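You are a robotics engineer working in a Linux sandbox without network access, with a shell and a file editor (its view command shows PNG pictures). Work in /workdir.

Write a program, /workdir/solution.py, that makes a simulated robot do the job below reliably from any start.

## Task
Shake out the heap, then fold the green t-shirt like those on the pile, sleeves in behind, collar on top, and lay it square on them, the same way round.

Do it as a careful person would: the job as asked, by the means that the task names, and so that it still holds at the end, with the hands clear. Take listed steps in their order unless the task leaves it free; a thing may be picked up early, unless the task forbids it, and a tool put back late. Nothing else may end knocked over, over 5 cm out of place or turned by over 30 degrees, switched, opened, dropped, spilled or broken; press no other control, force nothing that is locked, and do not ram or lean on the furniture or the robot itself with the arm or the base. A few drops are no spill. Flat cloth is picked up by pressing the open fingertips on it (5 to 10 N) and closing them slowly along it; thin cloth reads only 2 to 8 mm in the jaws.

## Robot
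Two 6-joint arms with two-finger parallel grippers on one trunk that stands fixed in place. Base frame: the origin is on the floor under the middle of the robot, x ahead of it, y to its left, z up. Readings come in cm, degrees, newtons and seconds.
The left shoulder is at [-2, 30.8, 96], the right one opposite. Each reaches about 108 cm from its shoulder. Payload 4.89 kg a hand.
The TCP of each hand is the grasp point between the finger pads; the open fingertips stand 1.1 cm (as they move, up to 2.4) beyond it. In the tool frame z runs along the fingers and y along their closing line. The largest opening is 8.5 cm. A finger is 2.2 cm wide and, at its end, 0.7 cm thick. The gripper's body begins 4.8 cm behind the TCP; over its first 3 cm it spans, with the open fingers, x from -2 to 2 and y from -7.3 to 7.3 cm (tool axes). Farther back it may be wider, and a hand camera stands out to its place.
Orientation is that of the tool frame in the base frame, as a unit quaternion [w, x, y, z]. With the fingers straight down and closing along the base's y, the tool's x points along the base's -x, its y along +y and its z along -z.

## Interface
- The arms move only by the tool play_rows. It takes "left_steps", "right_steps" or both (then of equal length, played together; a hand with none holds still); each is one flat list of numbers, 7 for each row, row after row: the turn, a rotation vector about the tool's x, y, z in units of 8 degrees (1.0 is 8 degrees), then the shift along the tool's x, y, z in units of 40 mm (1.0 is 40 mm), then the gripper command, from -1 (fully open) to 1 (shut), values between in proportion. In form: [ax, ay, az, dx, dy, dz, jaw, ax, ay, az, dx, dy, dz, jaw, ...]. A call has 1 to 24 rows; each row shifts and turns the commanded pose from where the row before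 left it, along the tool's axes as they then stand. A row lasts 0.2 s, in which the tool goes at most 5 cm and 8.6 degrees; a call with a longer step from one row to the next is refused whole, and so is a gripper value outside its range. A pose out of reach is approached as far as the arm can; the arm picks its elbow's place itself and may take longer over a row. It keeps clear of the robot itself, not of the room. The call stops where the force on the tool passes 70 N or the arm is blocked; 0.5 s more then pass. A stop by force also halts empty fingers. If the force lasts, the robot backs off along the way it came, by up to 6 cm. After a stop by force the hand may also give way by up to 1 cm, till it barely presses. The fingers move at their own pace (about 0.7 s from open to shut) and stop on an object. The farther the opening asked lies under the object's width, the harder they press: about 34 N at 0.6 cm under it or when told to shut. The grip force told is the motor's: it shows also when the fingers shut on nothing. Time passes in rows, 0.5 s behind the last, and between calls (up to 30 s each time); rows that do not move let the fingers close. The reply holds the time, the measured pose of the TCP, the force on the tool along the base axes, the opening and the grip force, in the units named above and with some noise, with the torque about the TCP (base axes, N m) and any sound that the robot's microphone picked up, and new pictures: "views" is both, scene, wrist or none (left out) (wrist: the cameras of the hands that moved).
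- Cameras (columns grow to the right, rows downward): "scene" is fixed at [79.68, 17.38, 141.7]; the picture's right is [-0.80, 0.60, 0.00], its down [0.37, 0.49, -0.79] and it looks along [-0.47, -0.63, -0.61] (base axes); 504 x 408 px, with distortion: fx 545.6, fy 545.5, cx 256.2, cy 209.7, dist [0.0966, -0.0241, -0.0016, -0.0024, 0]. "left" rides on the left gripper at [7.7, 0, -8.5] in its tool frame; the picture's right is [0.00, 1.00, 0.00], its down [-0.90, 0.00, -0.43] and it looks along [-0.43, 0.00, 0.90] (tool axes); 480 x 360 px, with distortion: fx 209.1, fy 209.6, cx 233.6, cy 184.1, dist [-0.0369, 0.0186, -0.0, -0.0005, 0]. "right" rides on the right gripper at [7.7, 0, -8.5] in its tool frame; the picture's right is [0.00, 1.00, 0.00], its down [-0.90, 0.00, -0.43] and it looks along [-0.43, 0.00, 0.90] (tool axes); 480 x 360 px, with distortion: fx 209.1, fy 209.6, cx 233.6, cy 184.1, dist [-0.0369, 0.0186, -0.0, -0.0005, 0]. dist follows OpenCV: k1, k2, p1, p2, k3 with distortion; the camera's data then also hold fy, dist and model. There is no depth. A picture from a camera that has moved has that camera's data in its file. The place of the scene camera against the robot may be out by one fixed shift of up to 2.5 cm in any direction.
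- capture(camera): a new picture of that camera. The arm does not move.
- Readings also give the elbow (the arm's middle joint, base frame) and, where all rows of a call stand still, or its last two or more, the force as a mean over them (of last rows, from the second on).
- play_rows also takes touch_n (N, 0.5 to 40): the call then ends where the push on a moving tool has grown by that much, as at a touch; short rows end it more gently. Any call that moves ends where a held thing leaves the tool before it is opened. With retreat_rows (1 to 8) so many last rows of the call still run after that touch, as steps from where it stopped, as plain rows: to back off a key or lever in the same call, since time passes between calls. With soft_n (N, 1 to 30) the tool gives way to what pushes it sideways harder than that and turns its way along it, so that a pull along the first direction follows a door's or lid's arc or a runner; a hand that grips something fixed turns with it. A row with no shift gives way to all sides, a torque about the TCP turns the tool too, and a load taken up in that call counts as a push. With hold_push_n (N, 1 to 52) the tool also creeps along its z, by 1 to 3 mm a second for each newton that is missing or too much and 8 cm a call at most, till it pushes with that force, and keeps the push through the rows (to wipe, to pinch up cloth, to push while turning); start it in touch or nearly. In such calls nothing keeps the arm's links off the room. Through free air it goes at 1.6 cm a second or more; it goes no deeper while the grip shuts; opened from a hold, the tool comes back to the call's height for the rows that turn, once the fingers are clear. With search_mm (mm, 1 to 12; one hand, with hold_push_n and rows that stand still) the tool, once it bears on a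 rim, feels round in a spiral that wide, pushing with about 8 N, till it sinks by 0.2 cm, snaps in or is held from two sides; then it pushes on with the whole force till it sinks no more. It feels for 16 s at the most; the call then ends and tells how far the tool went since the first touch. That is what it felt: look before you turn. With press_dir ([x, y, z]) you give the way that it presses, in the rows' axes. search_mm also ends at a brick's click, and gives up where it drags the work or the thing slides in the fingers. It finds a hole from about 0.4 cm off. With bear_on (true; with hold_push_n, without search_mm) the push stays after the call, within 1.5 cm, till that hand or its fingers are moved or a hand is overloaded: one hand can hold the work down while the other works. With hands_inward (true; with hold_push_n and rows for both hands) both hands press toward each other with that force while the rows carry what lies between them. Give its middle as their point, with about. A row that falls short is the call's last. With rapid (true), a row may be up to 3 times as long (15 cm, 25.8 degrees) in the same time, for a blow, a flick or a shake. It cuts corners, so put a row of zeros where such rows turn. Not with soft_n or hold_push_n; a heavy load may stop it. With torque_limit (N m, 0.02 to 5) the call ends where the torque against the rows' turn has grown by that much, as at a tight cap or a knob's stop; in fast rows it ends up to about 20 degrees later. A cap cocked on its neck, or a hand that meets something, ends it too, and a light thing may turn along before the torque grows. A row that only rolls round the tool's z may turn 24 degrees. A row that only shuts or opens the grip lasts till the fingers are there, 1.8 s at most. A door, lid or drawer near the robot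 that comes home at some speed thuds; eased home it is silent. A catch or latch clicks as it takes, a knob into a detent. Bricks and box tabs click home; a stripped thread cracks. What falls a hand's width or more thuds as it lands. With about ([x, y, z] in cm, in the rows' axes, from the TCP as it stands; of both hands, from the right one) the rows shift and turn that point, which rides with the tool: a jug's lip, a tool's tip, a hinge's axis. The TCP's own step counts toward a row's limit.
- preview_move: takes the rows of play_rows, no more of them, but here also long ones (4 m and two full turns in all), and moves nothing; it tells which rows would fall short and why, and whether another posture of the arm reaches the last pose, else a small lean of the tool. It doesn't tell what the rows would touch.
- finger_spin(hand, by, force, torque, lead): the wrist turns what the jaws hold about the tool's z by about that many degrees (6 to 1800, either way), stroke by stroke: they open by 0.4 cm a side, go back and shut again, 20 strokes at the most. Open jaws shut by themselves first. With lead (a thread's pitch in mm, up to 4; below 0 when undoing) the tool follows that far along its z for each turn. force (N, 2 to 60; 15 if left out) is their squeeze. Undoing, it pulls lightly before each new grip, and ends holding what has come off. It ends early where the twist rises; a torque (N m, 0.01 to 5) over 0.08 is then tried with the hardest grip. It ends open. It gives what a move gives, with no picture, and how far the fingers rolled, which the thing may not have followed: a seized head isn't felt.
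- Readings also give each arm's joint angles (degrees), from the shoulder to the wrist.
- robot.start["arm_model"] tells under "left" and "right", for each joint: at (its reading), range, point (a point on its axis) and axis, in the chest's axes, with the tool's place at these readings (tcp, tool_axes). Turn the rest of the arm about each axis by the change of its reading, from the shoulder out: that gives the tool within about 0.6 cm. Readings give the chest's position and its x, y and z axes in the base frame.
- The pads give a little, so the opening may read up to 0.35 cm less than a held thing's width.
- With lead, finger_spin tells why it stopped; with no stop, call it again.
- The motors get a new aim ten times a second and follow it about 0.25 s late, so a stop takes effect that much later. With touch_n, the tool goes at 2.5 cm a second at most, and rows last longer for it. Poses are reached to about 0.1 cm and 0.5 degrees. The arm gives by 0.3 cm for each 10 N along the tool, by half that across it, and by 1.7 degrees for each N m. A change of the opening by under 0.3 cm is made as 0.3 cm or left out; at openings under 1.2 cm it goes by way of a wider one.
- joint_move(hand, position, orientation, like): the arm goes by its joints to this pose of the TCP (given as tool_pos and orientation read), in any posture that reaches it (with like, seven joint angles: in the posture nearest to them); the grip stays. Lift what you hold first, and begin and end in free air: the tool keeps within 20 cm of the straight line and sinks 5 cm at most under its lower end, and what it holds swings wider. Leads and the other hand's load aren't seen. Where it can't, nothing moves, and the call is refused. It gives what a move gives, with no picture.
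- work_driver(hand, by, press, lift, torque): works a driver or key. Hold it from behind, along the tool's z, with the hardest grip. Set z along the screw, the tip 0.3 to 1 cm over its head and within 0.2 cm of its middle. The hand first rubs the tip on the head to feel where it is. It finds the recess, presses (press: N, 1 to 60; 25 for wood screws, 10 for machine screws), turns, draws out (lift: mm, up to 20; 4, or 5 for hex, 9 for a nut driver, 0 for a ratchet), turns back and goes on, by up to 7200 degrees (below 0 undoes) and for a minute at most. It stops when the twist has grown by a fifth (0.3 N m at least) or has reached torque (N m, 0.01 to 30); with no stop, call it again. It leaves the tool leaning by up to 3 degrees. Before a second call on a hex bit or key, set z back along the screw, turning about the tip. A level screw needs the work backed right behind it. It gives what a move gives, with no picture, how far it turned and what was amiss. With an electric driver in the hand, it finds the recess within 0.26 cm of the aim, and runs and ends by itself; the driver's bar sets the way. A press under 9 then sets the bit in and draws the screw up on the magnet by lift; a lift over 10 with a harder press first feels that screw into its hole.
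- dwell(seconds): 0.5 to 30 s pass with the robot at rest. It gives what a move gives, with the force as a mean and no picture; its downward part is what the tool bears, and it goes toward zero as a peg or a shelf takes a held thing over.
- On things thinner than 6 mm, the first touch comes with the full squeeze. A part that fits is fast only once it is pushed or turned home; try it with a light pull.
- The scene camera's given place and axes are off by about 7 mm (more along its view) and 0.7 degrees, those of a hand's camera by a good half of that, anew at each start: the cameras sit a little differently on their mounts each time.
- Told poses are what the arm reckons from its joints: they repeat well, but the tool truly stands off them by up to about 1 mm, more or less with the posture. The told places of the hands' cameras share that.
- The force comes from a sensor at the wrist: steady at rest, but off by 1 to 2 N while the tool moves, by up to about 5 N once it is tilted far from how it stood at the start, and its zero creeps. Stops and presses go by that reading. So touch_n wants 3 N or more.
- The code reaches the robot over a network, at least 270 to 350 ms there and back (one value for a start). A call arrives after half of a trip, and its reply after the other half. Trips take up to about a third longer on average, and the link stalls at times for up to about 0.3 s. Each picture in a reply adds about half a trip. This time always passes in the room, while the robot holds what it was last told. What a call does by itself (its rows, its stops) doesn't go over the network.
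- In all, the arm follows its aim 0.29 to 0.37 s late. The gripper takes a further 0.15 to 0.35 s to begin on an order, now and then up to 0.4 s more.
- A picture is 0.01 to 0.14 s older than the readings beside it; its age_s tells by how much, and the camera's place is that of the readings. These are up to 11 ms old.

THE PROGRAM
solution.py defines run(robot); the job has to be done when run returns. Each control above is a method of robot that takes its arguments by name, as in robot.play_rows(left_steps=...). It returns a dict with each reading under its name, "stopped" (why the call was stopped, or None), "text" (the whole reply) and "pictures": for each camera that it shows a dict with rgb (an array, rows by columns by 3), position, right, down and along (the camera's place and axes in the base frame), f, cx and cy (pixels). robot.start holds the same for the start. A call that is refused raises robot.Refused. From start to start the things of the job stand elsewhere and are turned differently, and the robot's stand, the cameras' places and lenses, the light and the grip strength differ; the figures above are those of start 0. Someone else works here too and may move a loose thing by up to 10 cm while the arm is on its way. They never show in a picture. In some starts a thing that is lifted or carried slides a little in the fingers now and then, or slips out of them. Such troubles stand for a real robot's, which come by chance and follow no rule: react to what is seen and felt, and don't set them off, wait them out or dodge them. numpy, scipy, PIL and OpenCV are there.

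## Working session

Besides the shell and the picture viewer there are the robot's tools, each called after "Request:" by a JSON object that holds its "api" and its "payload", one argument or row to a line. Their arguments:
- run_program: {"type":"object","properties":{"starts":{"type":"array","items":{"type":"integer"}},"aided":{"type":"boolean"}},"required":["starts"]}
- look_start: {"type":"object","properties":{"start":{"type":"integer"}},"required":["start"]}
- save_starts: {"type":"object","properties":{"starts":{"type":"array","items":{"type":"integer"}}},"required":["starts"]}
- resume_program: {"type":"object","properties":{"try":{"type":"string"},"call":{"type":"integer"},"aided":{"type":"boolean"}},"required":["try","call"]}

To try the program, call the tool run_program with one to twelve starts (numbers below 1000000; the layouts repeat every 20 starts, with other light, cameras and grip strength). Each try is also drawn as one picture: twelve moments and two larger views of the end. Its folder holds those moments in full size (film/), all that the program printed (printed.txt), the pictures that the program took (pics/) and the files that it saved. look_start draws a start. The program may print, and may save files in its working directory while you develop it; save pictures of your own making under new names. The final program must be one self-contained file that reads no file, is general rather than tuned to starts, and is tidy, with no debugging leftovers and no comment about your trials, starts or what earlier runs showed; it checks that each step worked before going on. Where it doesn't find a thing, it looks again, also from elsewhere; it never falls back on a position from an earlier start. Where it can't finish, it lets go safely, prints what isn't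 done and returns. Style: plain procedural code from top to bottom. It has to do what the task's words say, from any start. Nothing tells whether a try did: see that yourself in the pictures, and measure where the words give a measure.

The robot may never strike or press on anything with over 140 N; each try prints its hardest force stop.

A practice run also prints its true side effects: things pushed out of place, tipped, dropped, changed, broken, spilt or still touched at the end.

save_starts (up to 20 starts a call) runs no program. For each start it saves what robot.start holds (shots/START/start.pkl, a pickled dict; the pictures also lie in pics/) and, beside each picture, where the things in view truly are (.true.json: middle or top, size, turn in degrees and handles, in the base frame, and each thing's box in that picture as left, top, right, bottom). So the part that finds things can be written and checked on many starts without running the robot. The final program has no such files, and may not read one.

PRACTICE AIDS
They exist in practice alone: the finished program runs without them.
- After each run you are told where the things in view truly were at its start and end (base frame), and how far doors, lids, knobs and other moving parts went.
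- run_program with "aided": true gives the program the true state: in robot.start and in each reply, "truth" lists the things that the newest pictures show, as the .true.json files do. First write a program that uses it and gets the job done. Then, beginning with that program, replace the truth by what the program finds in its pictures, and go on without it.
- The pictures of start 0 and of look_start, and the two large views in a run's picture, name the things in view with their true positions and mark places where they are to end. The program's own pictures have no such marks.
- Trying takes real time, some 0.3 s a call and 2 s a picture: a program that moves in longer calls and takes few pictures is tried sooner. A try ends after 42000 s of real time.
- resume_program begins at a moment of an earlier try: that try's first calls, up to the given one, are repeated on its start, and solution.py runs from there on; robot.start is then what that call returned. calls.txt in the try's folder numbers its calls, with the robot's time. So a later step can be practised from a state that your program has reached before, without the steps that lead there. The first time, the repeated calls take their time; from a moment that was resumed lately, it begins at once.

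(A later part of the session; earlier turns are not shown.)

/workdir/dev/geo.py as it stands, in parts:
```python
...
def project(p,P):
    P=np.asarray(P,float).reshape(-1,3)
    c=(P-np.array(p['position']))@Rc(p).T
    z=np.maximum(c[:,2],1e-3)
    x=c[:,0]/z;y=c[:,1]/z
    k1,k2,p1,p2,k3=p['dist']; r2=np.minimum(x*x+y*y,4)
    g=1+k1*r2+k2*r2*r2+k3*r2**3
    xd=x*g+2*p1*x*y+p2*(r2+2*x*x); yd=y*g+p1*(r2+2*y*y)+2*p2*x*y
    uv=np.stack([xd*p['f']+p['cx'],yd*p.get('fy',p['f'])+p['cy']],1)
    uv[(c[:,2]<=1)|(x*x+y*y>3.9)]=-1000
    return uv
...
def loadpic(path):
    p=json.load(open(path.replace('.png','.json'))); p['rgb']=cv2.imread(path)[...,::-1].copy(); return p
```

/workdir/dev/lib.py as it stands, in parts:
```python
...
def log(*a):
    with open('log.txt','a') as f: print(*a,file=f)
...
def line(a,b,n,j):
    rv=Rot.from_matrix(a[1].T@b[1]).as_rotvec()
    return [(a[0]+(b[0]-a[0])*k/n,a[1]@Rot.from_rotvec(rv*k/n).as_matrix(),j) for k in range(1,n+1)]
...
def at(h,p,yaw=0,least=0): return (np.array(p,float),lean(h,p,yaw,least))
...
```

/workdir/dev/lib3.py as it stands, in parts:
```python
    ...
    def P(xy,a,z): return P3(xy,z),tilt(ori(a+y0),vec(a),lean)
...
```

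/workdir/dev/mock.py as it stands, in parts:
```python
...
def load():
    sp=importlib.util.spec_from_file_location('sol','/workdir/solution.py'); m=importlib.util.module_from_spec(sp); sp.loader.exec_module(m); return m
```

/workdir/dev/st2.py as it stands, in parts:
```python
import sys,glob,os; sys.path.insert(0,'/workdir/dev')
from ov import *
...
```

View /workdir/view/a.jpg

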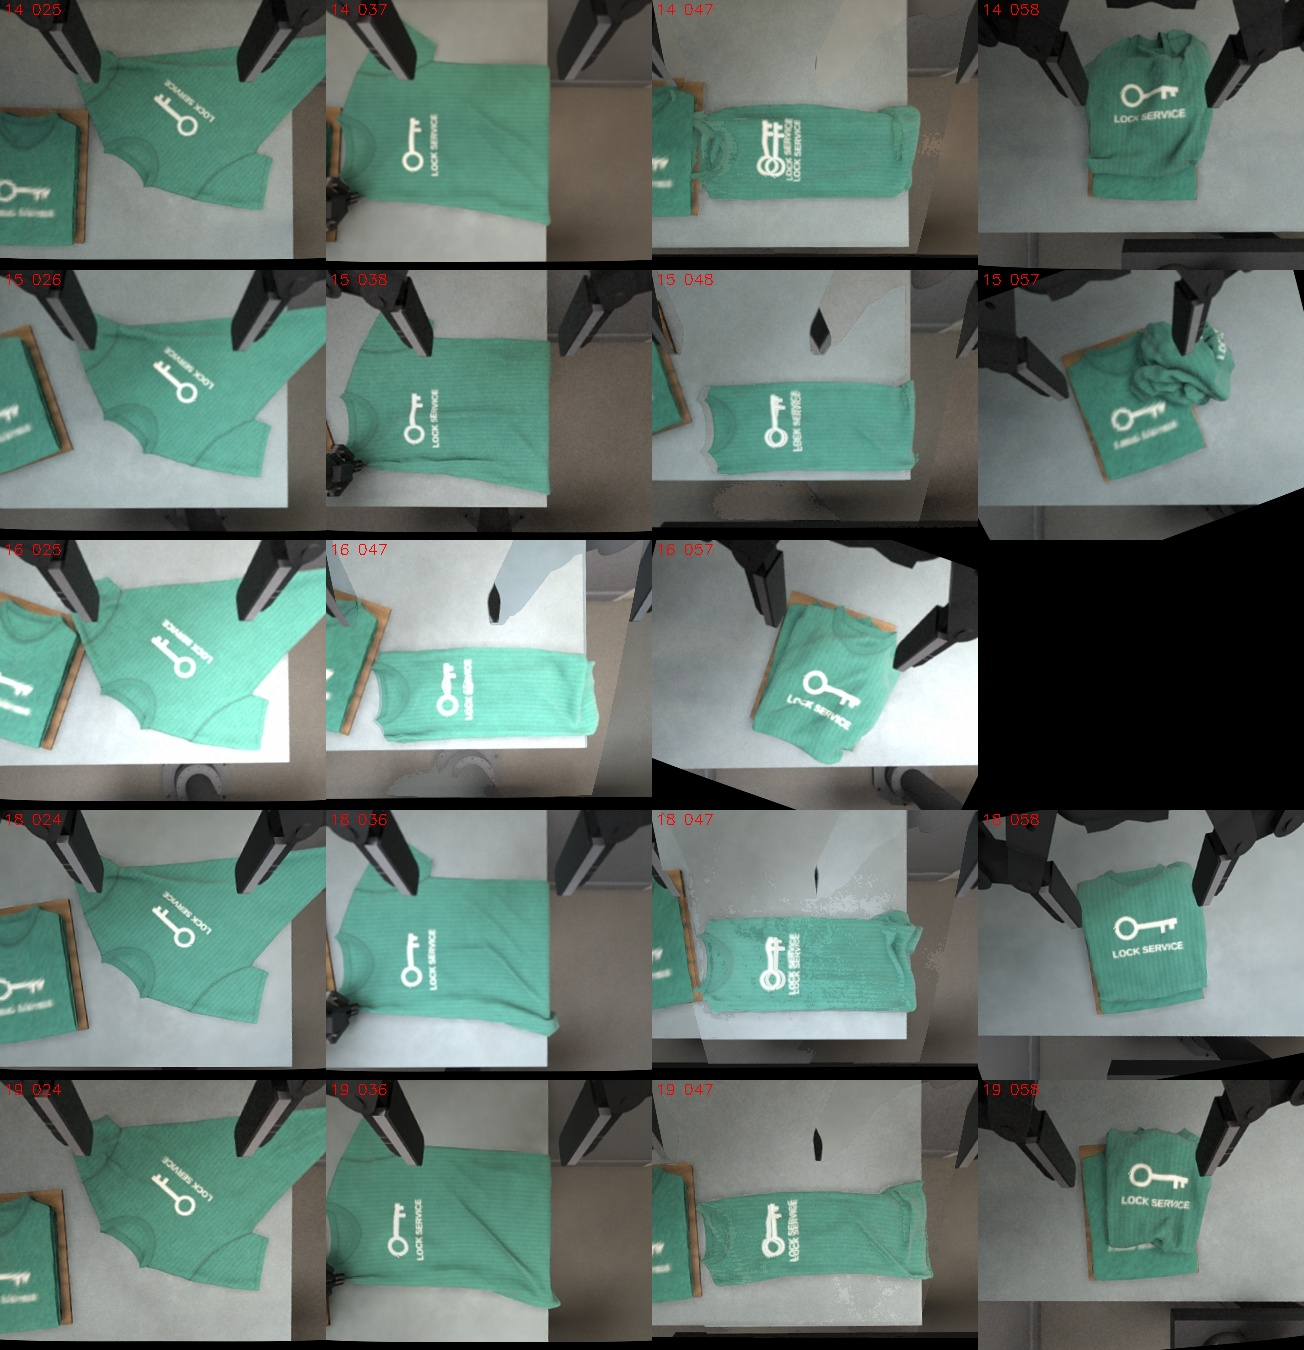

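```bash
mkdir -p /workdir/src; cd /workdir; cat > src/a_head.py <<'E'
"""Shake out a heaped t-shirt, fold it like the shirts on the pile and lay it on them.

Lengths are in cm and angles in degrees, in the robot's base frame.
"""
import cv2
import numpy as np
from scipy import ndimage, optimize
from scipy.spatial.transform import Rotation

HANDS = ('left', 'right')
SIDE = {'left': 1, 'right': -1}
ARM_BASE = {'left': np.array([6.0, 42.0, 96.0]), 'right': np.array([6.0, -42.0, 96.0])}
UP = np.array([0.0, 0.0, 1.0])
OPEN, SHUT = 8.5, 0.0

# Half the outline of the flat shirt, as (sideways, up) from the middle of the back of its neck.
OUTLINE = np.array([(0, 0), (4, 0.5), (7.6, 2.2), (9, 0.8), (21, -4.5), (37, -15.3), (29.7, -28), (24.7, -26)])
SLEEVE_TIP = np.array([34.5, -15.3])
HEM_LEVEL = -65.5
HALF_WIDTH = 24.0

# The map on which pictures are laid out, as seen from straight above.
CELL = 0.25
MAP_ORIGIN = np.array([10.0, -80.0])
MAP = MAP_ORIGIN + CELL * np.stack(np.mgrid[:460, :880], axis=-1)

now = {}    # the robot, its latest readings and the openings last asked of its jaws
room = {}   # what has been measured of the table and the pile


class Mishap(Exception):
    """A step did not work out."""


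# ---------------------------------------------------------------- geometry

def toward(angle):
    return np.array([np.cos(np.radians(angle)), np.sin(np.radians(angle))])


def angle_of(vector):
    return np.degrees(np.arctan2(vector[1], vector[0]))


def wrap(angle, around=0, period=360):
    return (angle - around + period / 2) % period - period / 2 + around


def frame(angle):
    return np.column_stack([toward(angle), toward(angle + 90)])


def unit(vector):
    return np.asarray(vector, float) / np.linalg.norm(vector)


def point(xy, z):
    return np.array([xy[0], xy[1], z], float)

E
cat > src/b_vision.py <<'E'

# ---------------------------------------------------------------- seeing

def sample(picture, image, points):
    """The image's values where the points (rows x columns x 3) show; NaN where the hand hides them."""
    axes = np.array([picture['right'], picture['down'], picture['along']], np.float32)
    local = (points - np.array(picture['position'])).astype(np.float32) @ axes.T
    depth = np.maximum(local[..., 2], 0.1)
    x, y = np.clip(local[..., 0] / depth, -2, 2), np.clip(local[..., 1] / depth, -2, 2)
    k1, k2, p1, p2, k3 = picture['dist']
    r2 = x * x + y * y
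    gain = 1 + r2 * (k1 + r2 * (k2 + r2 * k3))
    column = (x * gain + 2 * p1 * x * y + p2 * (r2 + 2 * x * x)) * picture['f'] + picture['cx']
    row = (y * gain + p1 * (r2 + 2 * y * y) + 2 * p2 * x * y) * picture['fy'] + picture['cy']
    values = cv2.remap(image, column.astype(np.float32), row.astype(np.float32), cv2.INTER_LINEAR,
                       borderValue=np.nan)
    values[(y > 0.6) | ((y > 0.12) & (np.abs(x) > 0.33)) | (r2 > 2.5) | (depth < 5)] = np.nan
    return values


def green_image(picture):
    """About 1 on the green cloth and 0 elsewhere."""
    red, green, blue = cv2.split(cv2.GaussianBlur(picture['rgb'].astype(np.float32), (3, 3), 0))
    tint = (green - red) / (green + red + 10)
    tint[blue > 1.12 * green + 4] = 0
    return np.clip(0.5 + (tint - 0.17) / 0.3, 0, 1)


def level(z):
    return np.dstack([MAP, np.full(MAP.shape[:2], z)])


def green_maps(pictures, z):
    return np.array([sample(picture, green_image(picture), level(z)) for picture in pictures])


def patches(mask):
    """The sizeable connected parts of a mask with their holes filled, the largest first."""
    labels, count = ndimage.label(cv2.morphologyEx(mask.astype(np.uint8), cv2.MORPH_OPEN, np.ones((3, 3))))
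    areas = np.bincount(labels.ravel())[1:] * CELL ** 2
    return [ndimage.binary_fill_holes(labels == k + 1) for k in np.argsort(-areas) if areas[k] > 100]


def box_of(mask, near_angle=0):
    """Middle, angle, size (along that angle, across it) and fullness of the rectangle a patch forms."""
    points = MAP[mask]
    angle = wrap(cv2.minAreaRect(points.astype(np.float32))[2], near_angle, 90)
    for _ in range(2):
        local = points @ frame(angle)
        low, high = local.min(axis=0), local.max(axis=0)
        stations = np.linspace(0.8 * low[0] + 0.2 * high[0], 0.2 * low[0] + 0.8 * high[0], 12)
        cuts = [local[np.abs(local[:, 0] - station) < 0.5, 1] for station in stations]
        sides = np.array([(cut.min(), cut.max()) for cut in cuts])
        turn = np.degrees(np.arctan(np.polyfit(stations, sides.mean(axis=1), 1)[0]))
        angle += turn
    angle -= turn
    across = np.median(sides, axis=0)
    along = np.percentile(local[:, 0], [0.5, 99.5])
    size = np.array([along[1] - along[0], across[1] - across[0]]) + CELL
    middle = frame(angle) @ [along.mean(), across.mean()]
    inside = (np.abs((points - middle) @ frame(angle)) < size / 2 + 1).all(axis=1)
    fullness = min(inside.sum() * CELL ** 2 / size.prod(), inside.mean())
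    return {'middle': middle, 'angle': angle, 'size': size, 'fullness': fullness}


def within(box, margin):
    local = (MAP - box['middle']) @ frame(box['angle'])
    return (np.abs(local) < box['size'] / 2 + margin).all(axis=-1)


def height_by_parallax(pictures, middle, guess):
    """The height at which two pictures agree best on the print around a place."""
    patch = middle + CELL * np.stack(np.mgrid[-44:44, -44:44], axis=-1)
    images = [green_image(picture) for picture in pictures]
    heights = guess + np.arange(-15, 15, 0.2)
    scores = []
    for z in heights:
        points = np.dstack([patch, np.full(patch.shape[:2], z)])
        a, b = (np.nan_to_num(sample(p, image, points), nan=1).ravel() for p, image in zip(pictures, images))
        scores.append(np.mean((a - a.mean()) * (b - b.mean())) / (a.std() * b.std() + 1e-4))
    return heights[np.argmax(scores)]


def table_edge(pictures, axis, search, span):
    """Where, along one axis, the brightness at the table's height steps across a straight line."""
    places = np.arange(*search, CELL)
    grid = np.meshgrid(places, np.arange(*span, 0.5), indexing='ij')
    points = np.dstack([grid[axis], grid[1 - axis], np.full(grid[0].shape, room['table'])])
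    steps = []
    for picture in pictures:
        light = np.log(picture['rgb'].astype(np.float32).mean(axis=2) + 10)
        light[green_image(picture) > 0.4] = np.nan
        light = sample(picture, light, points)
        steps.append(np.abs(np.nan_to_num(np.clip(light[6:] - light[:-6], -1, 1)).mean(axis=1)))
    strength = ndimage.gaussian_filter1d(np.sqrt(np.prod(steps, axis=0)), 2)
    return places[3 + np.argmax(strength)]


def shirt_patch(pictures, thick=False):
    """The loose shirt's patch on the table, or None. A thick shape counts only where no view denies it."""
    maps = green_maps(pictures, room['table'] + 0.7)
    mask = (maps > 0.5).any(axis=0)
    if thick:
        mask &= ~(maps < 0.5).any(axis=0)
    if 'pile' in room:
        mask &= ~within(room['pile'], 2.5)
    found = patches(mask)
    return (found[0] if found else None), ~np.isnan(maps).all(axis=0)


def outermost_flap(mask):
    """A place just inside the tip that stands out farthest from the bulk of a patch."""
    inward = ndimage.distance_transform_edt(mask) * CELL
    bulk = inward >= 0.7 * inward.max()
    reach = ndimage.distance_transform_edt(~bulk) * CELL
    reach[(inward < 0.8) | (MAP[..., 1] < room['right_edge'] + 2) | (MAP[..., 0] < room['near_edge'] + 2)] = 0
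    tip = MAP[np.unravel_index(np.argmax(reach), reach.shape)]
    return MAP[(inward > 0.8) & (np.linalg.norm(MAP - tip, axis=-1) < 1.8)].mean(axis=0)


def outline_points(side):
    """Points along the neck, both shoulders and one sleeve, and the outward normals there."""
    corners = np.vstack([OUTLINE[4:0:-1] * (-1, 1), OUTLINE])
    points, normals = [], []
    for a, b in zip(corners, corners[1:]):
        count = int(np.ceil(np.linalg.norm(b - a)))
        points += [a + (b - a) * (k + 0.5) / count for k in range(count)]
        normals += [unit((a[1] - b[1], b[0] - a[0]))] * count
    return np.array(points)[:, ::-1] * (1, side), np.array(normals)[:, ::-1] * (1, side)


def fit_shoulders(mask, seen):
    """Neck, direction of the collar, side of the spread sleeve and the share of the outline that fits."""
    depth = CELL * (ndimage.distance_transform_edt(mask) - ndimage.distance_transform_edt(~mask))
    coarse = np.where(mask, 1, -1 * seen)[::4, ::4].astype(np.float32)
    best = (-np.inf,)
    for side in (1, -1):
        points, normals = outline_points(side)
        for angle in range(0, 360, 5):
            kernel = np.zeros((91, 91), np.float32)
            for offset in (-2.5, -1.2, 1.2, 2.5):
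                cells = np.rint((points + offset * normals) @ frame(angle).T).astype(int) + 45
                np.add.at(kernel, tuple(cells.T), -np.sign(offset))
            score = cv2.filter2D(coarse, -1, kernel, borderType=cv2.BORDER_CONSTANT)
            if score.max() > best[0]:
                best = (score.max(), MAP_ORIGIN + np.unravel_index(np.argmax(score), score.shape), angle, side)
    _, neck, angle, side = best
    points = outline_points(side)[0]

    def misfit(guess):
        cells = ((guess[:2] + points @ frame(guess[2]).T - MAP_ORIGIN) / CELL).T
        return ndimage.map_coordinates(depth, cells, order=1, mode='nearest')

    result = optimize.least_squares(misfit, [*neck, angle], loss='cauchy', f_scale=0.5, diff_step=1e-3).x
    return result[:2], result[2], side, np.mean(np.abs(misfit(result)) < 1.2)


def print_map(pictures, z, mask):
    """How strongly the white print shows inside a patch."""
    green = np.nan_to_num(np.fmax.reduce(green_maps(pictures, z)), nan=1)
    return np.clip(0.8 - green, 0, 1) * (ndimage.distance_transform_edt(mask) * CELL > 2)


def lowest_tip(pictures, hold):
    """The lowest point of the cloth hanging from a hold, carved from several views; None if unseen."""
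    x, y, z = np.meshgrid(np.arange(-22, 22, 0.5) + hold[0], np.arange(-22, 22, 0.5) + hold[1],
                          np.arange(room['table'] + 7, hold[2] - 40, 0.5), indexing='ij')
    points = np.stack([x, y, z], axis=-1).reshape(-1, x.shape[2], 3)
    solid = np.all([sample(p, green_image(p), points) > 0.5 for p in pictures], axis=0).reshape(x.shape)
    labels, count = ndimage.label(solid, np.ones((3, 3, 3)))
    if count == 0 or solid.sum() < 500:
        return None
    body = points.reshape(*x.shape, 3)[labels == 1 + np.argmax(np.bincount(labels.ravel())[1:])]
    lowest = body[:, 2].min()
    return point(body[body[:, 2] < lowest + 2].mean(axis=0), lowest)

E
cat > dev/v1.py <<'E'
import sys,glob,json,time,re; sys.path.insert(0,'/workdir/dev')
from geo import loadpic
exec(open('/workdir/src/a_head.py').read()+open('/workdir/src/b_vision.py').read())
np.set_printoptions(precision=2,suppress=True)
def things(f):
    try: return json.load(open(f))['things']
    except Exception: return []
def draw(mask,marks=(),c=None,r=45):
    im=np.repeat((mask*255).astype(np.uint8)[...,None],3,2)//2
    for p,col in marks: q=((np.array(p)[:2]-MAP_ORIGIN)/CELL); cv2.circle(im,(int(round(q[1])),int(round(q[0]))),2,col,-1)
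    im=cv2.copyMakeBorder(im,400,400,400,400,cv2.BORDER_CONSTANT)
    i,j=(((MAP[mask].mean(0) if c is None else c)-MAP_ORIGIN)/CELL).astype(int)+400; r=int(r/CELL)
    return im[i-r:i+r,j-r:j+r][::-1,::-1].copy()
def sheet(ims,cols,f='/workdir/view/a.jpg'):
    while len(ims)%cols: ims.append(ims[0]*0)
    cv2.imwrite(f,np.vstack([np.hstack(ims[i:i+cols]) for i in range(0,len(ims),cols)]))
def Tlines(d):
    out=[]
    for l in open(d+'/log.txt'):
        m=re.match(r'   T own (.*) neck (.*) open',l)
        if m: out.append((np.array(eval(m[1])),np.array(eval(m[2]))))
    return out
E
cat > /tmp/t1.py <<'E'
exec(open('/workdir/dev/v1.py').read())
ims=[]
for k in (0,1,3,6,9,11,12,14,15,16,18,19):
    d=f'runs/008_start{k}'; P=[loadpic(f'{d}/pics/001_{h}.png') for h in HANDS]; room.clear(); room['table']=74
    t0=time.time(); ps=patches((green_maps(P,76)>.5).any(0)); B=[box_of(p) for p in ps]
    pile=max(B,key=lambda b:b['fullness']*b['size'].prod()); heap=[b for b in B if b is not pile][0]
    yr=table_edge(P,1,(heap['middle'][1]-60,heap['middle'][1]+5),(heap['middle'][0]-25,heap['middle'][0]+25))
    xn=table_edge(P,0,(12,heap['middle'][0]),(yr+3,yr+70)); room.update(right_edge=yr,near_edge=xn)
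    P2=[P[0],loadpic(f'{d}/pics/002_left.png')]
    z=height_by_parallax(P2,pile['middle'],76)
    b=box_of(patches((green_maps(P2[1:],78.3)>.5).any(0)&within(pile,8))[0])
    tr=open(d+'/log.txt').readlines()[1].strip()
    room['pile']=pile
    m,_=shirt_patch(P+[loadpic(f'{d}/pics/004_left.png')],True); g=outermost_flap(m); m2,_=shirt_patch(P,True); g2=outermost_flap(m2); T=Tlines(d)[0]
    print(k,len(ps),'full',[round(x['fullness'],2) for x in B],'yr %.1f xn %.1f z %.1f'%(yr,xn,z),b['middle'],'%.1f'%b['angle'],b['size'],tr,'tip',g-T[0][2,:2],g2-T[0][2,:2],'%.1fs'%(time.time()-t0))
    ims.append(draw(m,[(g,(0,0,255)),(T[0][2],(0,255,0))],r=25))
sheet(ims,6)
E
python3 /tmp/t1.py
```

```text
0 2 full [np.float64(0.98), np.float64(0.85)] yr -50.5 xn 22.8 z 78.4 [49.44 27.96] 12.6 [34.   27.24] pile [50.5 28.8] 12.0 tip [-2.37 -1.29] [-2.37 -1.29] 0.6s
1 2 full [np.float64(0.85), np.float64(0.71)] yr -20.2 xn 13.5 z 78.0 [63.1  58.22] 14.3 [33.18 26.7 ] pile [63.9 58.4] 15.0 tip [-19.47  -9.56] [-19.45  -9.02] 0.5s
3 2 full [np.float64(0.98), np.float64(0.83)] yr 0.3 xn 23.0 z 78.6 [49.14 79.93] 13.0 [34.08 27.29] pile [49.7 80. ] 13.0 tip [-1.71 -0.1 ] [-21.85   1.36] 0.6s
6 2 full [np.float64(0.95), np.float64(0.79)] yr -15.5 xn 12.8 z 79.0 [57.59 66.78] -13.2 [34.11 26.58] pile [58.7 66.9] -10.0 tip [-21.59  -4.15] [-21.59  -4.15] 0.6s
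9 2 full [np.float64(0.98), np.float64(0.79)] yr -25.4 xn 18.5 z 78.4 [45.96 56.18] 11.9 [33.53 26.9 ] pile [47.1 56. ] 11.0 tip [-2.47 -1.04] [-2.47 -1.04] 0.6s
11 2 full [np.float64(0.98), np.float64(0.84)] yr -4.9 xn 18.2 z 78.0 [44.91 70.21] -8.0 [33.56 26.88] pile [45.7 70.2] -8.0 tip [-2.44 -1.32] [ -6.19 -19.95] 0.6s
12 2 full [np.float64(0.88), np.float64(0.85)] yr -35.1 xn 27.8 z 78.8 [57.81 38.53] 17.5 [33.93 27.45] pile [59.1 38.8] 17.0 tip [-2.47 -1.19] [-3.79 -0.15] 0.6s
14 2 full [np.float64(0.98), np.float64(0.84)] yr -25.5 xn 18.0 z 77.8 [45.78 48.5 ] -1.0 [33.48 26.87] pile [46.9 49.2] -1.0 tip [-21.39  -3.85] [-21.39  -3.85] 0.6s
15 2 full [np.float64(0.83), np.float64(0.81)] yr -15.4 xn 14.2 z 77.6 [56.96 67.  ] 20.3 [33.18 26.77] pile [57.9 67.2] 20.0 tip [-2.17 -0.44] [-1.83 -1.16] 0.5s
16 2 full [np.float64(0.73), np.float64(0.68)] yr -15.1 xn 13.8 z 77.8 [64.37 61.52] -17.5 [33.59 26.94] pile [65.3 61.4] -19.0 tip [-2.01 -1.34] [-2.24 -1.1 ] 0.5s
18 2 full [np.float64(0.98), np.float64(0.75)] yr -29.9 xn 23.0 z 77.6 [49.36 46.17] 9.8 [33.41 26.85] pile [50.4 46.6] 10.0 tip [-22.51   0.56] [-2.96 -0.82] 0.5s
19 2 full [np.float64(0.98), np.float64(0.83)] yr -14.7 xn 18.2 z 79.0 [43.64 64.4 ] 5.4 [33.86 26.99] pile [44.2 64.1] 5.0 tip [-1.64 -1.18] [-2.13 -0.96] 0.5s
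```

View /workdir/view/a.jpg

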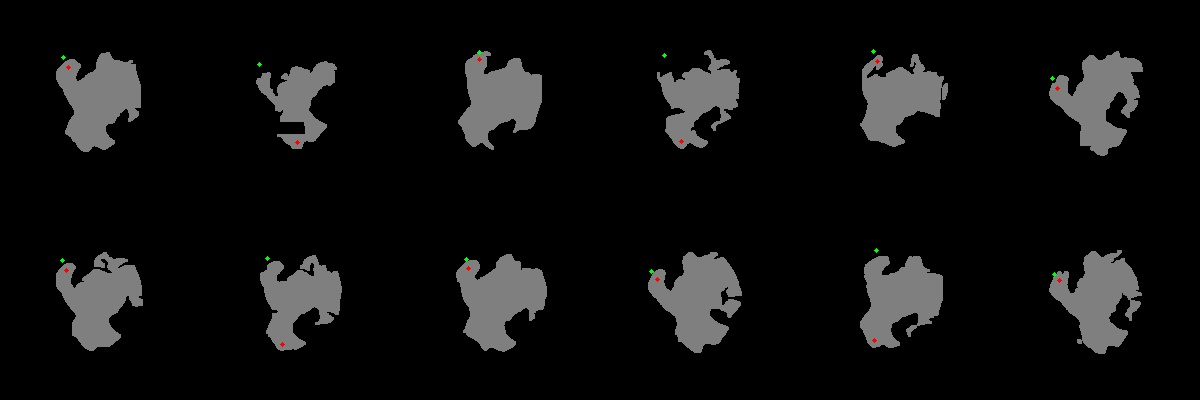

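```bash
cd /workdir; cat > /tmp/t2.py <<'E'
exec(open('/workdir/dev/v1.py').read())
from geo import project
ims=[]
for k,c,a in ((14,(46.9,49.2),-1),(18,(50.4,46.6),10),(3,(49.7,80),13)):
    p=loadpic(f'runs/008_start{k}/pics/002_left.png'); s=10
    u,v=np.meshgrid(np.arange(24,-24,-1/s),np.arange(20,-20,-1/s),indexing='ij'); xy=np.dstack([u,v])@frame(a).T+c
    uv=project(p,np.dstack([xy,np.full(u.shape,78.5)])).astype(np.float32).reshape(*u.shape,2)
    im=cv2.remap(p['rgb'],uv[...,0],uv[...,1],cv2.INTER_CUBIC)[...,::-1].copy()
    cv2.rectangle(im,(int((20-14.3)*s),int((24-18.6)*s)),(int((20+14.3)*s),int((24+18.6)*s)),(0,0,255),1)
    g=cv2.remap(green_image(p),uv[...,0],uv[...,1],cv2.INTER_LINEAR)
    ims.append(np.vstack([im,np.repeat((g*255).astype(np.uint8)[...,None],3,2)])); print(p['position'])
sheet(ims,3)
print([t for t in things('shots/3/pics/000_scene.true.json')])
E
python3 /tmp/t2.py
```

```text
[40.8, 50.96, 124.32]
[45.8, 46.49, 124.1]
[46.37, 77.24, 124.05]
[{'name': 'green t-shirt', 'centre': [56.8, 19.2, 78.1], 'corners': [[46.3, 15.6, 79.4], [64.9, 7.9, 75.5], [67.8, 28.4, 74.1], [47.3, 28.3, 74.5]], 'top_z': 86.2, 'own_corners': [[68.8, 13.9, 74.3], [54.3, 17.6, 74.2], [69.8, 25.0, 74.1], [61.9, 9.7, 74.1]], 'lies_open': 0.13, 'neck': [45.8, 26.8, 74.8], 'box': [254, 235, 372, 357]}, {'name': 'folded green t-shirt', 'centre': [49.7, 80.0, 77.8], 'size': [28.6, 37.2, 2.0], 'yaw': -77.0, 'tilt': 0, 'foot_top_z': [76.9, 78.8], 'box': [301, 105, 434, 177]}]
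```

View /workdir/view/a.jpg

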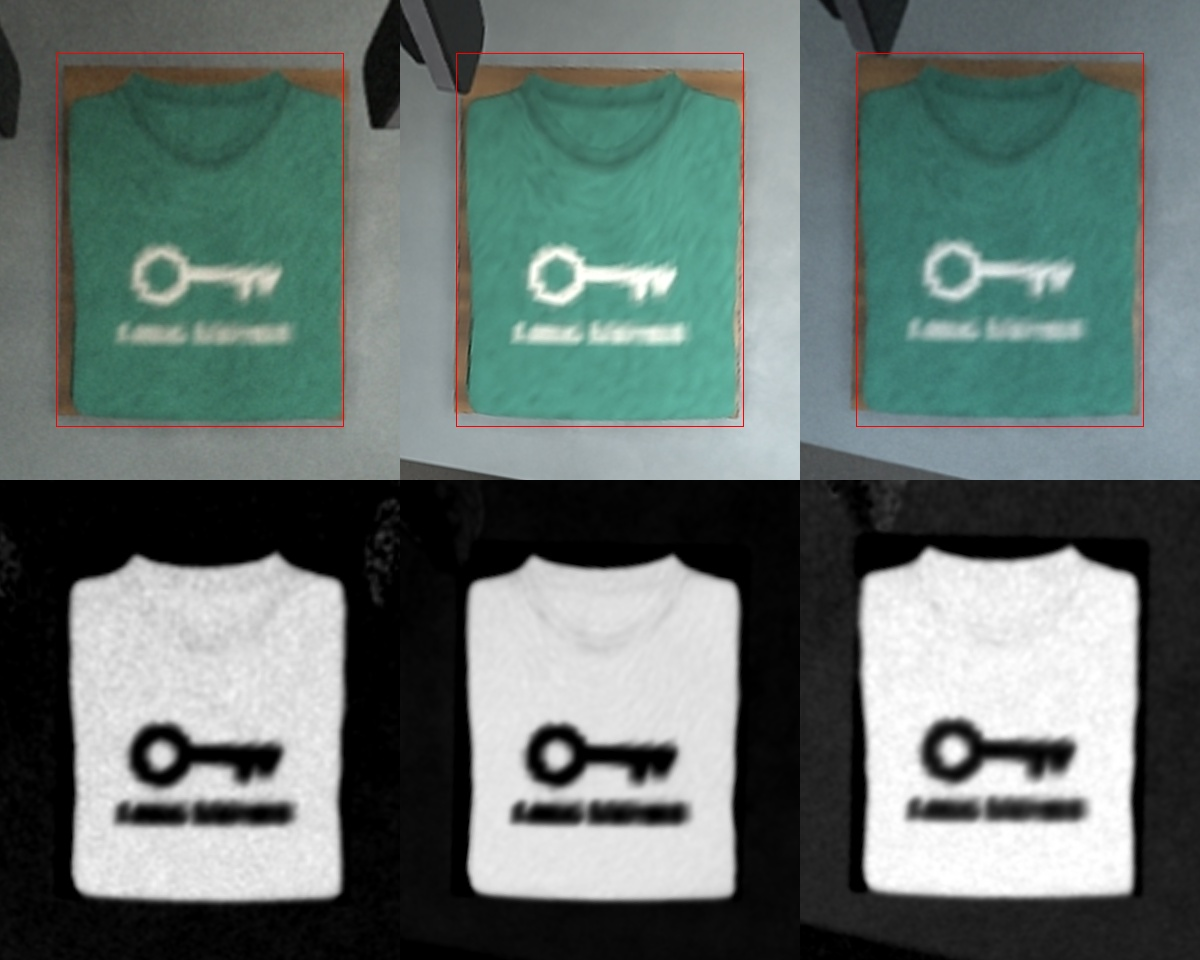

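```bash
cd /workdir; cat > /tmp/t3.py <<'E'
exec(open('/workdir/dev/v1.py').read())
ims=[]
for k in (1,6,9,14,18):
    d=f'runs/008_start{k}'; T=Tlines(d)[0]; c=T[0][:,:2].mean(0)-[6,0]
    for f in ('001_left','001_right','004_left'):
        p=loadpic(f'{d}/pics/{f}.png'); g=green_maps([p],74.7)[0]; g=np.nan_to_num(g,nan=.3)
        i,j=((c-MAP_ORIGIN)/CELL).astype(int); rgb=np.dstack([np.nan_to_num(sample(p,p['rgb'][...,q].astype(np.float32),level(74.7))) for q in (2,1,0)]).astype(np.uint8)
        for a in (rgb,np.repeat((g*255).astype(np.uint8)[...,None],3,2)):
            a=a.copy(); q=((T[0][2,:2]-MAP_ORIGIN)/CELL).astype(int); cv2.circle(a,(int(q[1]),int(q[0])),2,(0,0,255),-1)
            ims.append(a[i-100:i+100,j-100:j+100][::-1,::-1])
sheet(ims,6)
E
python3 /tmp/t3.py
```

```text
(no output)
```

View /workdir/view/a.jpg

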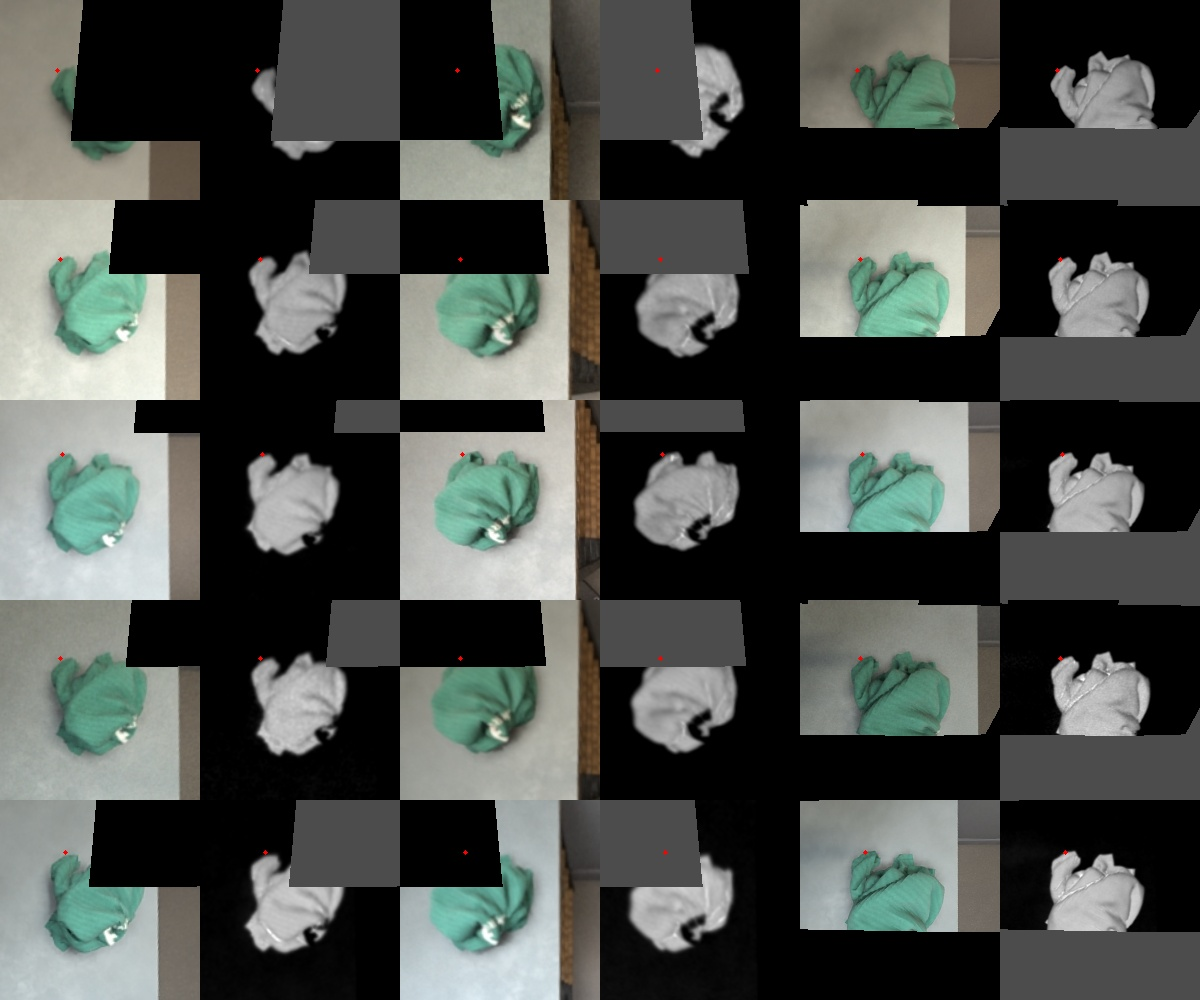

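```bash
cd /workdir; python3 - <<'E'
import pickle
for k in range(20):
    s=pickle.load(open(f'shots/{k}/start.pkl','rb')); print(k,s['left_tool_pos'],s['right_tool_pos'],s['left_orientation'],s['right_orientation'],s['chest position'])
print(s.keys(), s['pictures']['left'].keys())
E
python3 - <<'E'
import re
s=open('/workdir/src/b_vision.py').read()
a=s.index('def table_edge'); b=s.index('def outermost_flap')
s=s[:a]+'''def table_edge(pictures, axis, inside, span):
    """Going down one axis from a place on the table, the first straight step in brightness."""
    places = np.arange(inside, inside - 75, -CELL)
    grid = np.meshgrid(places, np.arange(*span, 0.5), indexing='ij')
    points = np.dstack([grid[axis], grid[1 - axis], np.full(grid[0].shape, room['table'])])
    steps = []
    for picture in pictures:
        light = np.log(picture['rgb'].astype(np.float32).mean(axis=2) + 10)
        light[green_image(picture) > 0.4] = np.nan
        light = sample(picture, light, points)
        steps.append(light[6:] - light[:-6])
    steps = np.ma.masked_invalid(np.hstack(steps))
    strength = np.abs(np.ma.median(steps, axis=1).filled(0)) * (steps.count(axis=1) > 25)
    strength = ndimage.gaussian_filter1d(strength, 2)
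    if strength.max() < 0.08:
        raise Mishap('an edge of the table is not to be seen')
    first = np.argmax(strength > min(0.12, 0.5 * strength.max()))
    return places[3 + first + np.argmax(strength[first:first + 10])]


def shirt_patch(pictures, height=0.7):
    """The loose shirt's patch on the table (None if there is none), and which cells were in view."""
    maps = green_maps(pictures, room['table'] + height)
    found = patches((maps > 0.5).any(axis=0) & ~within(room['pile'], 3))
    return (found[0] if found else None), ~np.isnan(maps).all(axis=0)


'''+s[b:]
open('/workdir/src/b_vision.py','w').write(s)
E
cat > /tmp/t4.py <<'E'
exec(open('/workdir/dev/v1.py').read())
ims=[]
LAY={0:(56.3,-37.7,-50,26),1:(77.7,-8.1,-20,37.5),2:(74.8,-9.2,-20.5,37.5),3:(56.8,19.2,1,23.5),6:(61.1,2.9,-15,28),7:(61.6,6.7,-15.5,23),9:(51.3,-4.8,-25.5,18),11:(60.8,13.3,-5,18.5),12:(62.9,-19.6,-35,27.5),14:(59.5,-4.2,-25,18),15:(63.3,7.2,-15.5,28.5),16:(71.1,-1,-15.5,38.5),18:(64.5,-12.3,-29.5,23),19:(58.2,-.6,-14.5,18.5)}
for k in (0,1,3,6,9,11,12,14,15,16,18,19):
    d=f'runs/008_start{k}'; P=[loadpic(f'{d}/pics/001_{h}.png') for h in HANDS]; room.clear(); room['table']=74
    hx,hy,YR,XN=LAY[k]
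    yr=table_edge(P,1,hy+15,(hx-35,hx+30)); xn=table_edge(P,0,hx,(yr+3,yr+55))
    m=re.match(r'pile \[(.*)\] (.*)',open(d+'/log.txt').readlines()[1]); room['pile']={'middle':np.array(m[1].split(),float),'angle':float(m[2]),'size':np.array([36,28.])}
    print(k,yr,YR,xn,XN,end=' ')
    fs=[f for f in sorted(glob.glob(d+'/pics/*_left.png')) if int(f[-12:-9])>20]
    if not fs: print(); continue
    p=loadpic(fs[0]); t0=time.time(); mask,seen=shirt_patch([p]); neck,a,side,q=fit_shoulders(mask,seen); T=Tlines(d)[3]
    pm=print_map([p],74.5,mask); c=(MAP*pm[...,None]).sum((0,1))/pm.sum()
    A=neck+frame(a)@(-3.4,14.3)
    own=T[0][:,:2]; N=T[1][:2]
    print('neck err',neck-N,'a %.1f'%a,side,'q %.2f'%q,'S2 local',(own[3]-neck)@frame(a),'print %.0f'%(pm.sum()*CELL**2),(c-neck)@frame(a),'%.1fs'%(time.time()-t0))
    ims.append(draw(mask,[(neck+frame(a)@x,(0,0,255)) for x in outline_points(side)[0][::2]]+[(A,(0,255,0)),(N,(255,255,0))],c=neck+[8,-18],r=42))
sheet(ims,4)
E
python3 /tmp/t4.py
```

```text
0 [47.27, -3.95, 112.2] [47.11, -52.38, 102.49] [0.0, -0.001, 1.0, 0.0] [0.001, -0.001, 1.0, 0.0] [0.01, 0.02, 96.01]
1 [56.09, 22.9, 103.26] [60.35, -31.12, 105.81] [0.0, 0.0, 1.0, -0.001] [-0.001, -0.001, 1.0, 0.002] [0.03, -0.02, 96.02]
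2 [55.39, 24.38, 101.97] [56.81, -28.5, 105.9] [0.0, -0.001, 1.0, 0.0] [-0.001, 0.0, 1.0, 0.0] [-0.01, -0.01, 96.0]
3 [50.86, 44.29, 103.67] [55.53, -6.98, 109.99] [0.0, -0.001, 1.0, 0.0] [-0.001, 0.0, 1.0, 0.001] [-0.01, 0.0, 96.0]
4 [67.92, 23.51, 104.86] [62.29, -33.08, 111.39] [-0.001, -0.001, 1.0, -0.001] [0.0, 0.0, 1.0, 0.0] [-0.0, -0.02, 95.99]
5 [55.55, -7.31, 105.72] [46.14, -50.08, 103.7] [0.0, 0.0, 1.0, 0.0] [0.001, -0.001, 1.0, -0.002] [0.0, -0.0, 96.0]
6 [51.41, 22.35, 107.67] [66.3, -33.89, 108.53] [0.0, 0.0, 1.0, 0.0] [0.0, 0.0, 1.0, 0.0] [0.0, -0.0, 96.0]
7 [58.14, 21.48, 105.47] [51.72, -21.58, 110.83] [0.0, 0.0, 1.0, 0.0] [-0.001, 0.0, 1.0, -0.002] [0.01, 0.01, 96.0]
8 [57.68, 31.08, 102.69] [62.43, -14.86, 101.37] [0.001, 0.0, 1.0, -0.001] [-0.001, 0.0, 1.0, 0.0] [0.01, -0.01, 96.01]
9 [55.54, 7.59, 108.56] [56.47, -41.29, 102.95] [0.0, 0.0, 1.0, 0.0] [0.0, -0.002, 1.0, -0.001] [-0.01, -0.0, 95.99]
10 [56.09, 36.41, 102.29] [54.58, -12.66, 102.82] [0.0, 0.001, 1.0, -0.001] [0.0, 0.0, 1.0, 0.001] [0.02, 0.01, 96.0]
11 [60.2, 35.87, 106.19] [67.19, -19.85, 104.54] [0.0, 0.0, 1.0, -0.001] [0.0, 0.0, 1.0, 0.001] [0.0, 0.0, 96.02]
12 [56.03, 1.93, 104.18] [51.62, -36.57, 103.86] [0.0, 0.0, 1.0, 0.0] [0.0, 0.0, 1.0, 0.0] [0.0, 0.01, 96.0]
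13 [61.12, 14.52, 105.93] [55.09, -45.76, 101.49] [0.0, 0.0, 1.0, 0.0] [0.001, 0.0, 1.0, -0.001] [-0.01, -0.0, 96.0]
14 [54.85, 11.37, 107.03] [52.82, -40.0, 106.89] [-0.001, 0.0, 1.0, 0.0] [0.0, 0.0, 1.0, -0.001] [-0.01, -0.0, 96.01]
15 [50.78, 23.84, 111.71] [57.81, -20.85, 107.2] [0.0, -0.001, 1.0, 0.0] [0.0, 0.0, 1.0, 0.0] [-0.01, 0.01, 96.0]
16 [51.86, 21.23, 104.29] [65.4, -29.65, 105.85] [0.0, 0.0, 1.0, 0.0] [0.0, 0.0, 1.0, 0.0] [-0.0, -0.0, 95.98]
17 [55.97, 53.87, 102.89] [47.01, 5.92, 111.24] [0.0, 0.0, 1.0, 0.0] [0.0, -0.001, 1.0, 0.0] [-0.01, -0.01, 95.99]
18 [55.02, 10.78, 106.69] [55.6, -38.63, 109.69] [0.0, -0.001, 1.0, 0.0] [0.0, -0.001, 1.0, -0.001] [0.02, 0.01, 96.0]
19 [67.66, 24.91, 102.13] [55.03, -28.83, 107.11] [0.0, 0.0, 1.0, 0.0] [0.0, 0.0, 1.0, 0.0] [0.0, -0.01, 96.0]
dict_keys(['stopped', 'text', 't', 'left_tool_pos', 'left_orientation', 'left_wrist_force', 'left_moment', 'left_finger_gap', 'left_grasp_force', 'left_joint angles', 'left_elbow', 'right_tool_pos', 'right_orientation', 'right_wrist_force', 'right_moment', 'right_finger_gap', 'right_grasp_force', 'right_joint angles', 'right_elbow', 'chest position', 'chest axes', 'pictures', 'arm_model']) dict_keys(['position', 'right', 'down', 'along', 'f', 'cx', 'cy', 'fy', 'dist', 'model', 'age_s', 'rgb'])
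0 -50.2 -50 22.799999999999997 26 neck err [ 0.21 -0.66] a 137.5 1 q 1.00 S2 local [-13.32  34.24] print 59 [-21.78   0.73] 0.5s
1 -19.85 -20 33.2 37.5 neck err [1.28 0.07] a 135.6 1 q 1.00 S2 local [-14.06  35.18] print 304 [-19.79   4.68] 0.5s
3 0.7000000000000028 1 23.049999999999997 23.5 neck err [0.61 0.09] a 139.8 1 q 1.00 S2 local [-13.27  35.11] print 52 [-21.32   0.53] 0.5s
6 -15.350000000000001 -15 27.85 28 neck err [0.38 0.03] a 136.4 1 q 1.00 S2 local [-13.75  34.86] print 230 [-20.38   4.95] 0.5s
9 -25.8 -25.5 18.049999999999997 18 neck err [0.74 0.54] a 136.9 1 q 1.00 S2 local [-13.71  35.45] print 192 [-19.96   4.33] 0.6s
11 -4.699999999999999 -5 18.299999999999997 18.5 
12 -35.1 -35 27.65 27.5 neck err [-0.15  0.05] a 136.4 1 q 1.00 S2 local [-13.85  34.52] print 182 [-20.71   3.1 ] 0.5s
14 -25.2 -25 18.0 18 neck err [ 0.56 -0.6 ] a 137.7 1 q 1.00 S2 local [-13.4   34.44] print 130 [-20.8    3.13] 0.5s
15 -16.05 -15.5 28.549999999999997 28.5 neck err [1.02 0.32] a 137.3 1 q 1.00 S2 local [-13.6   35.39] print 75 [-21.41   1.87] 0.5s
16 -15.5 -15.5 38.349999999999994 38.5 neck err [ 0.76 -0.18] a 137.7 1 q 0.97 S2 local [-14.1   34.64] print 160 [-20.73   4.77] 0.6s
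18 -29.8 -29.5 23.0 23 neck err [ 0.79 -0.05] a 136.0 1 q 1.00 S2 local [-13.87  34.91] print 102 [-21.13   3.77] 0.6s
19 -14.85 -14.5 18.450000000000003 18.5 neck err [1.47 0.19] a 136.8 1 q 1.00 S2 local [-14.04  35.5 ] print 171 [-20.34   3.08] 0.6s
```

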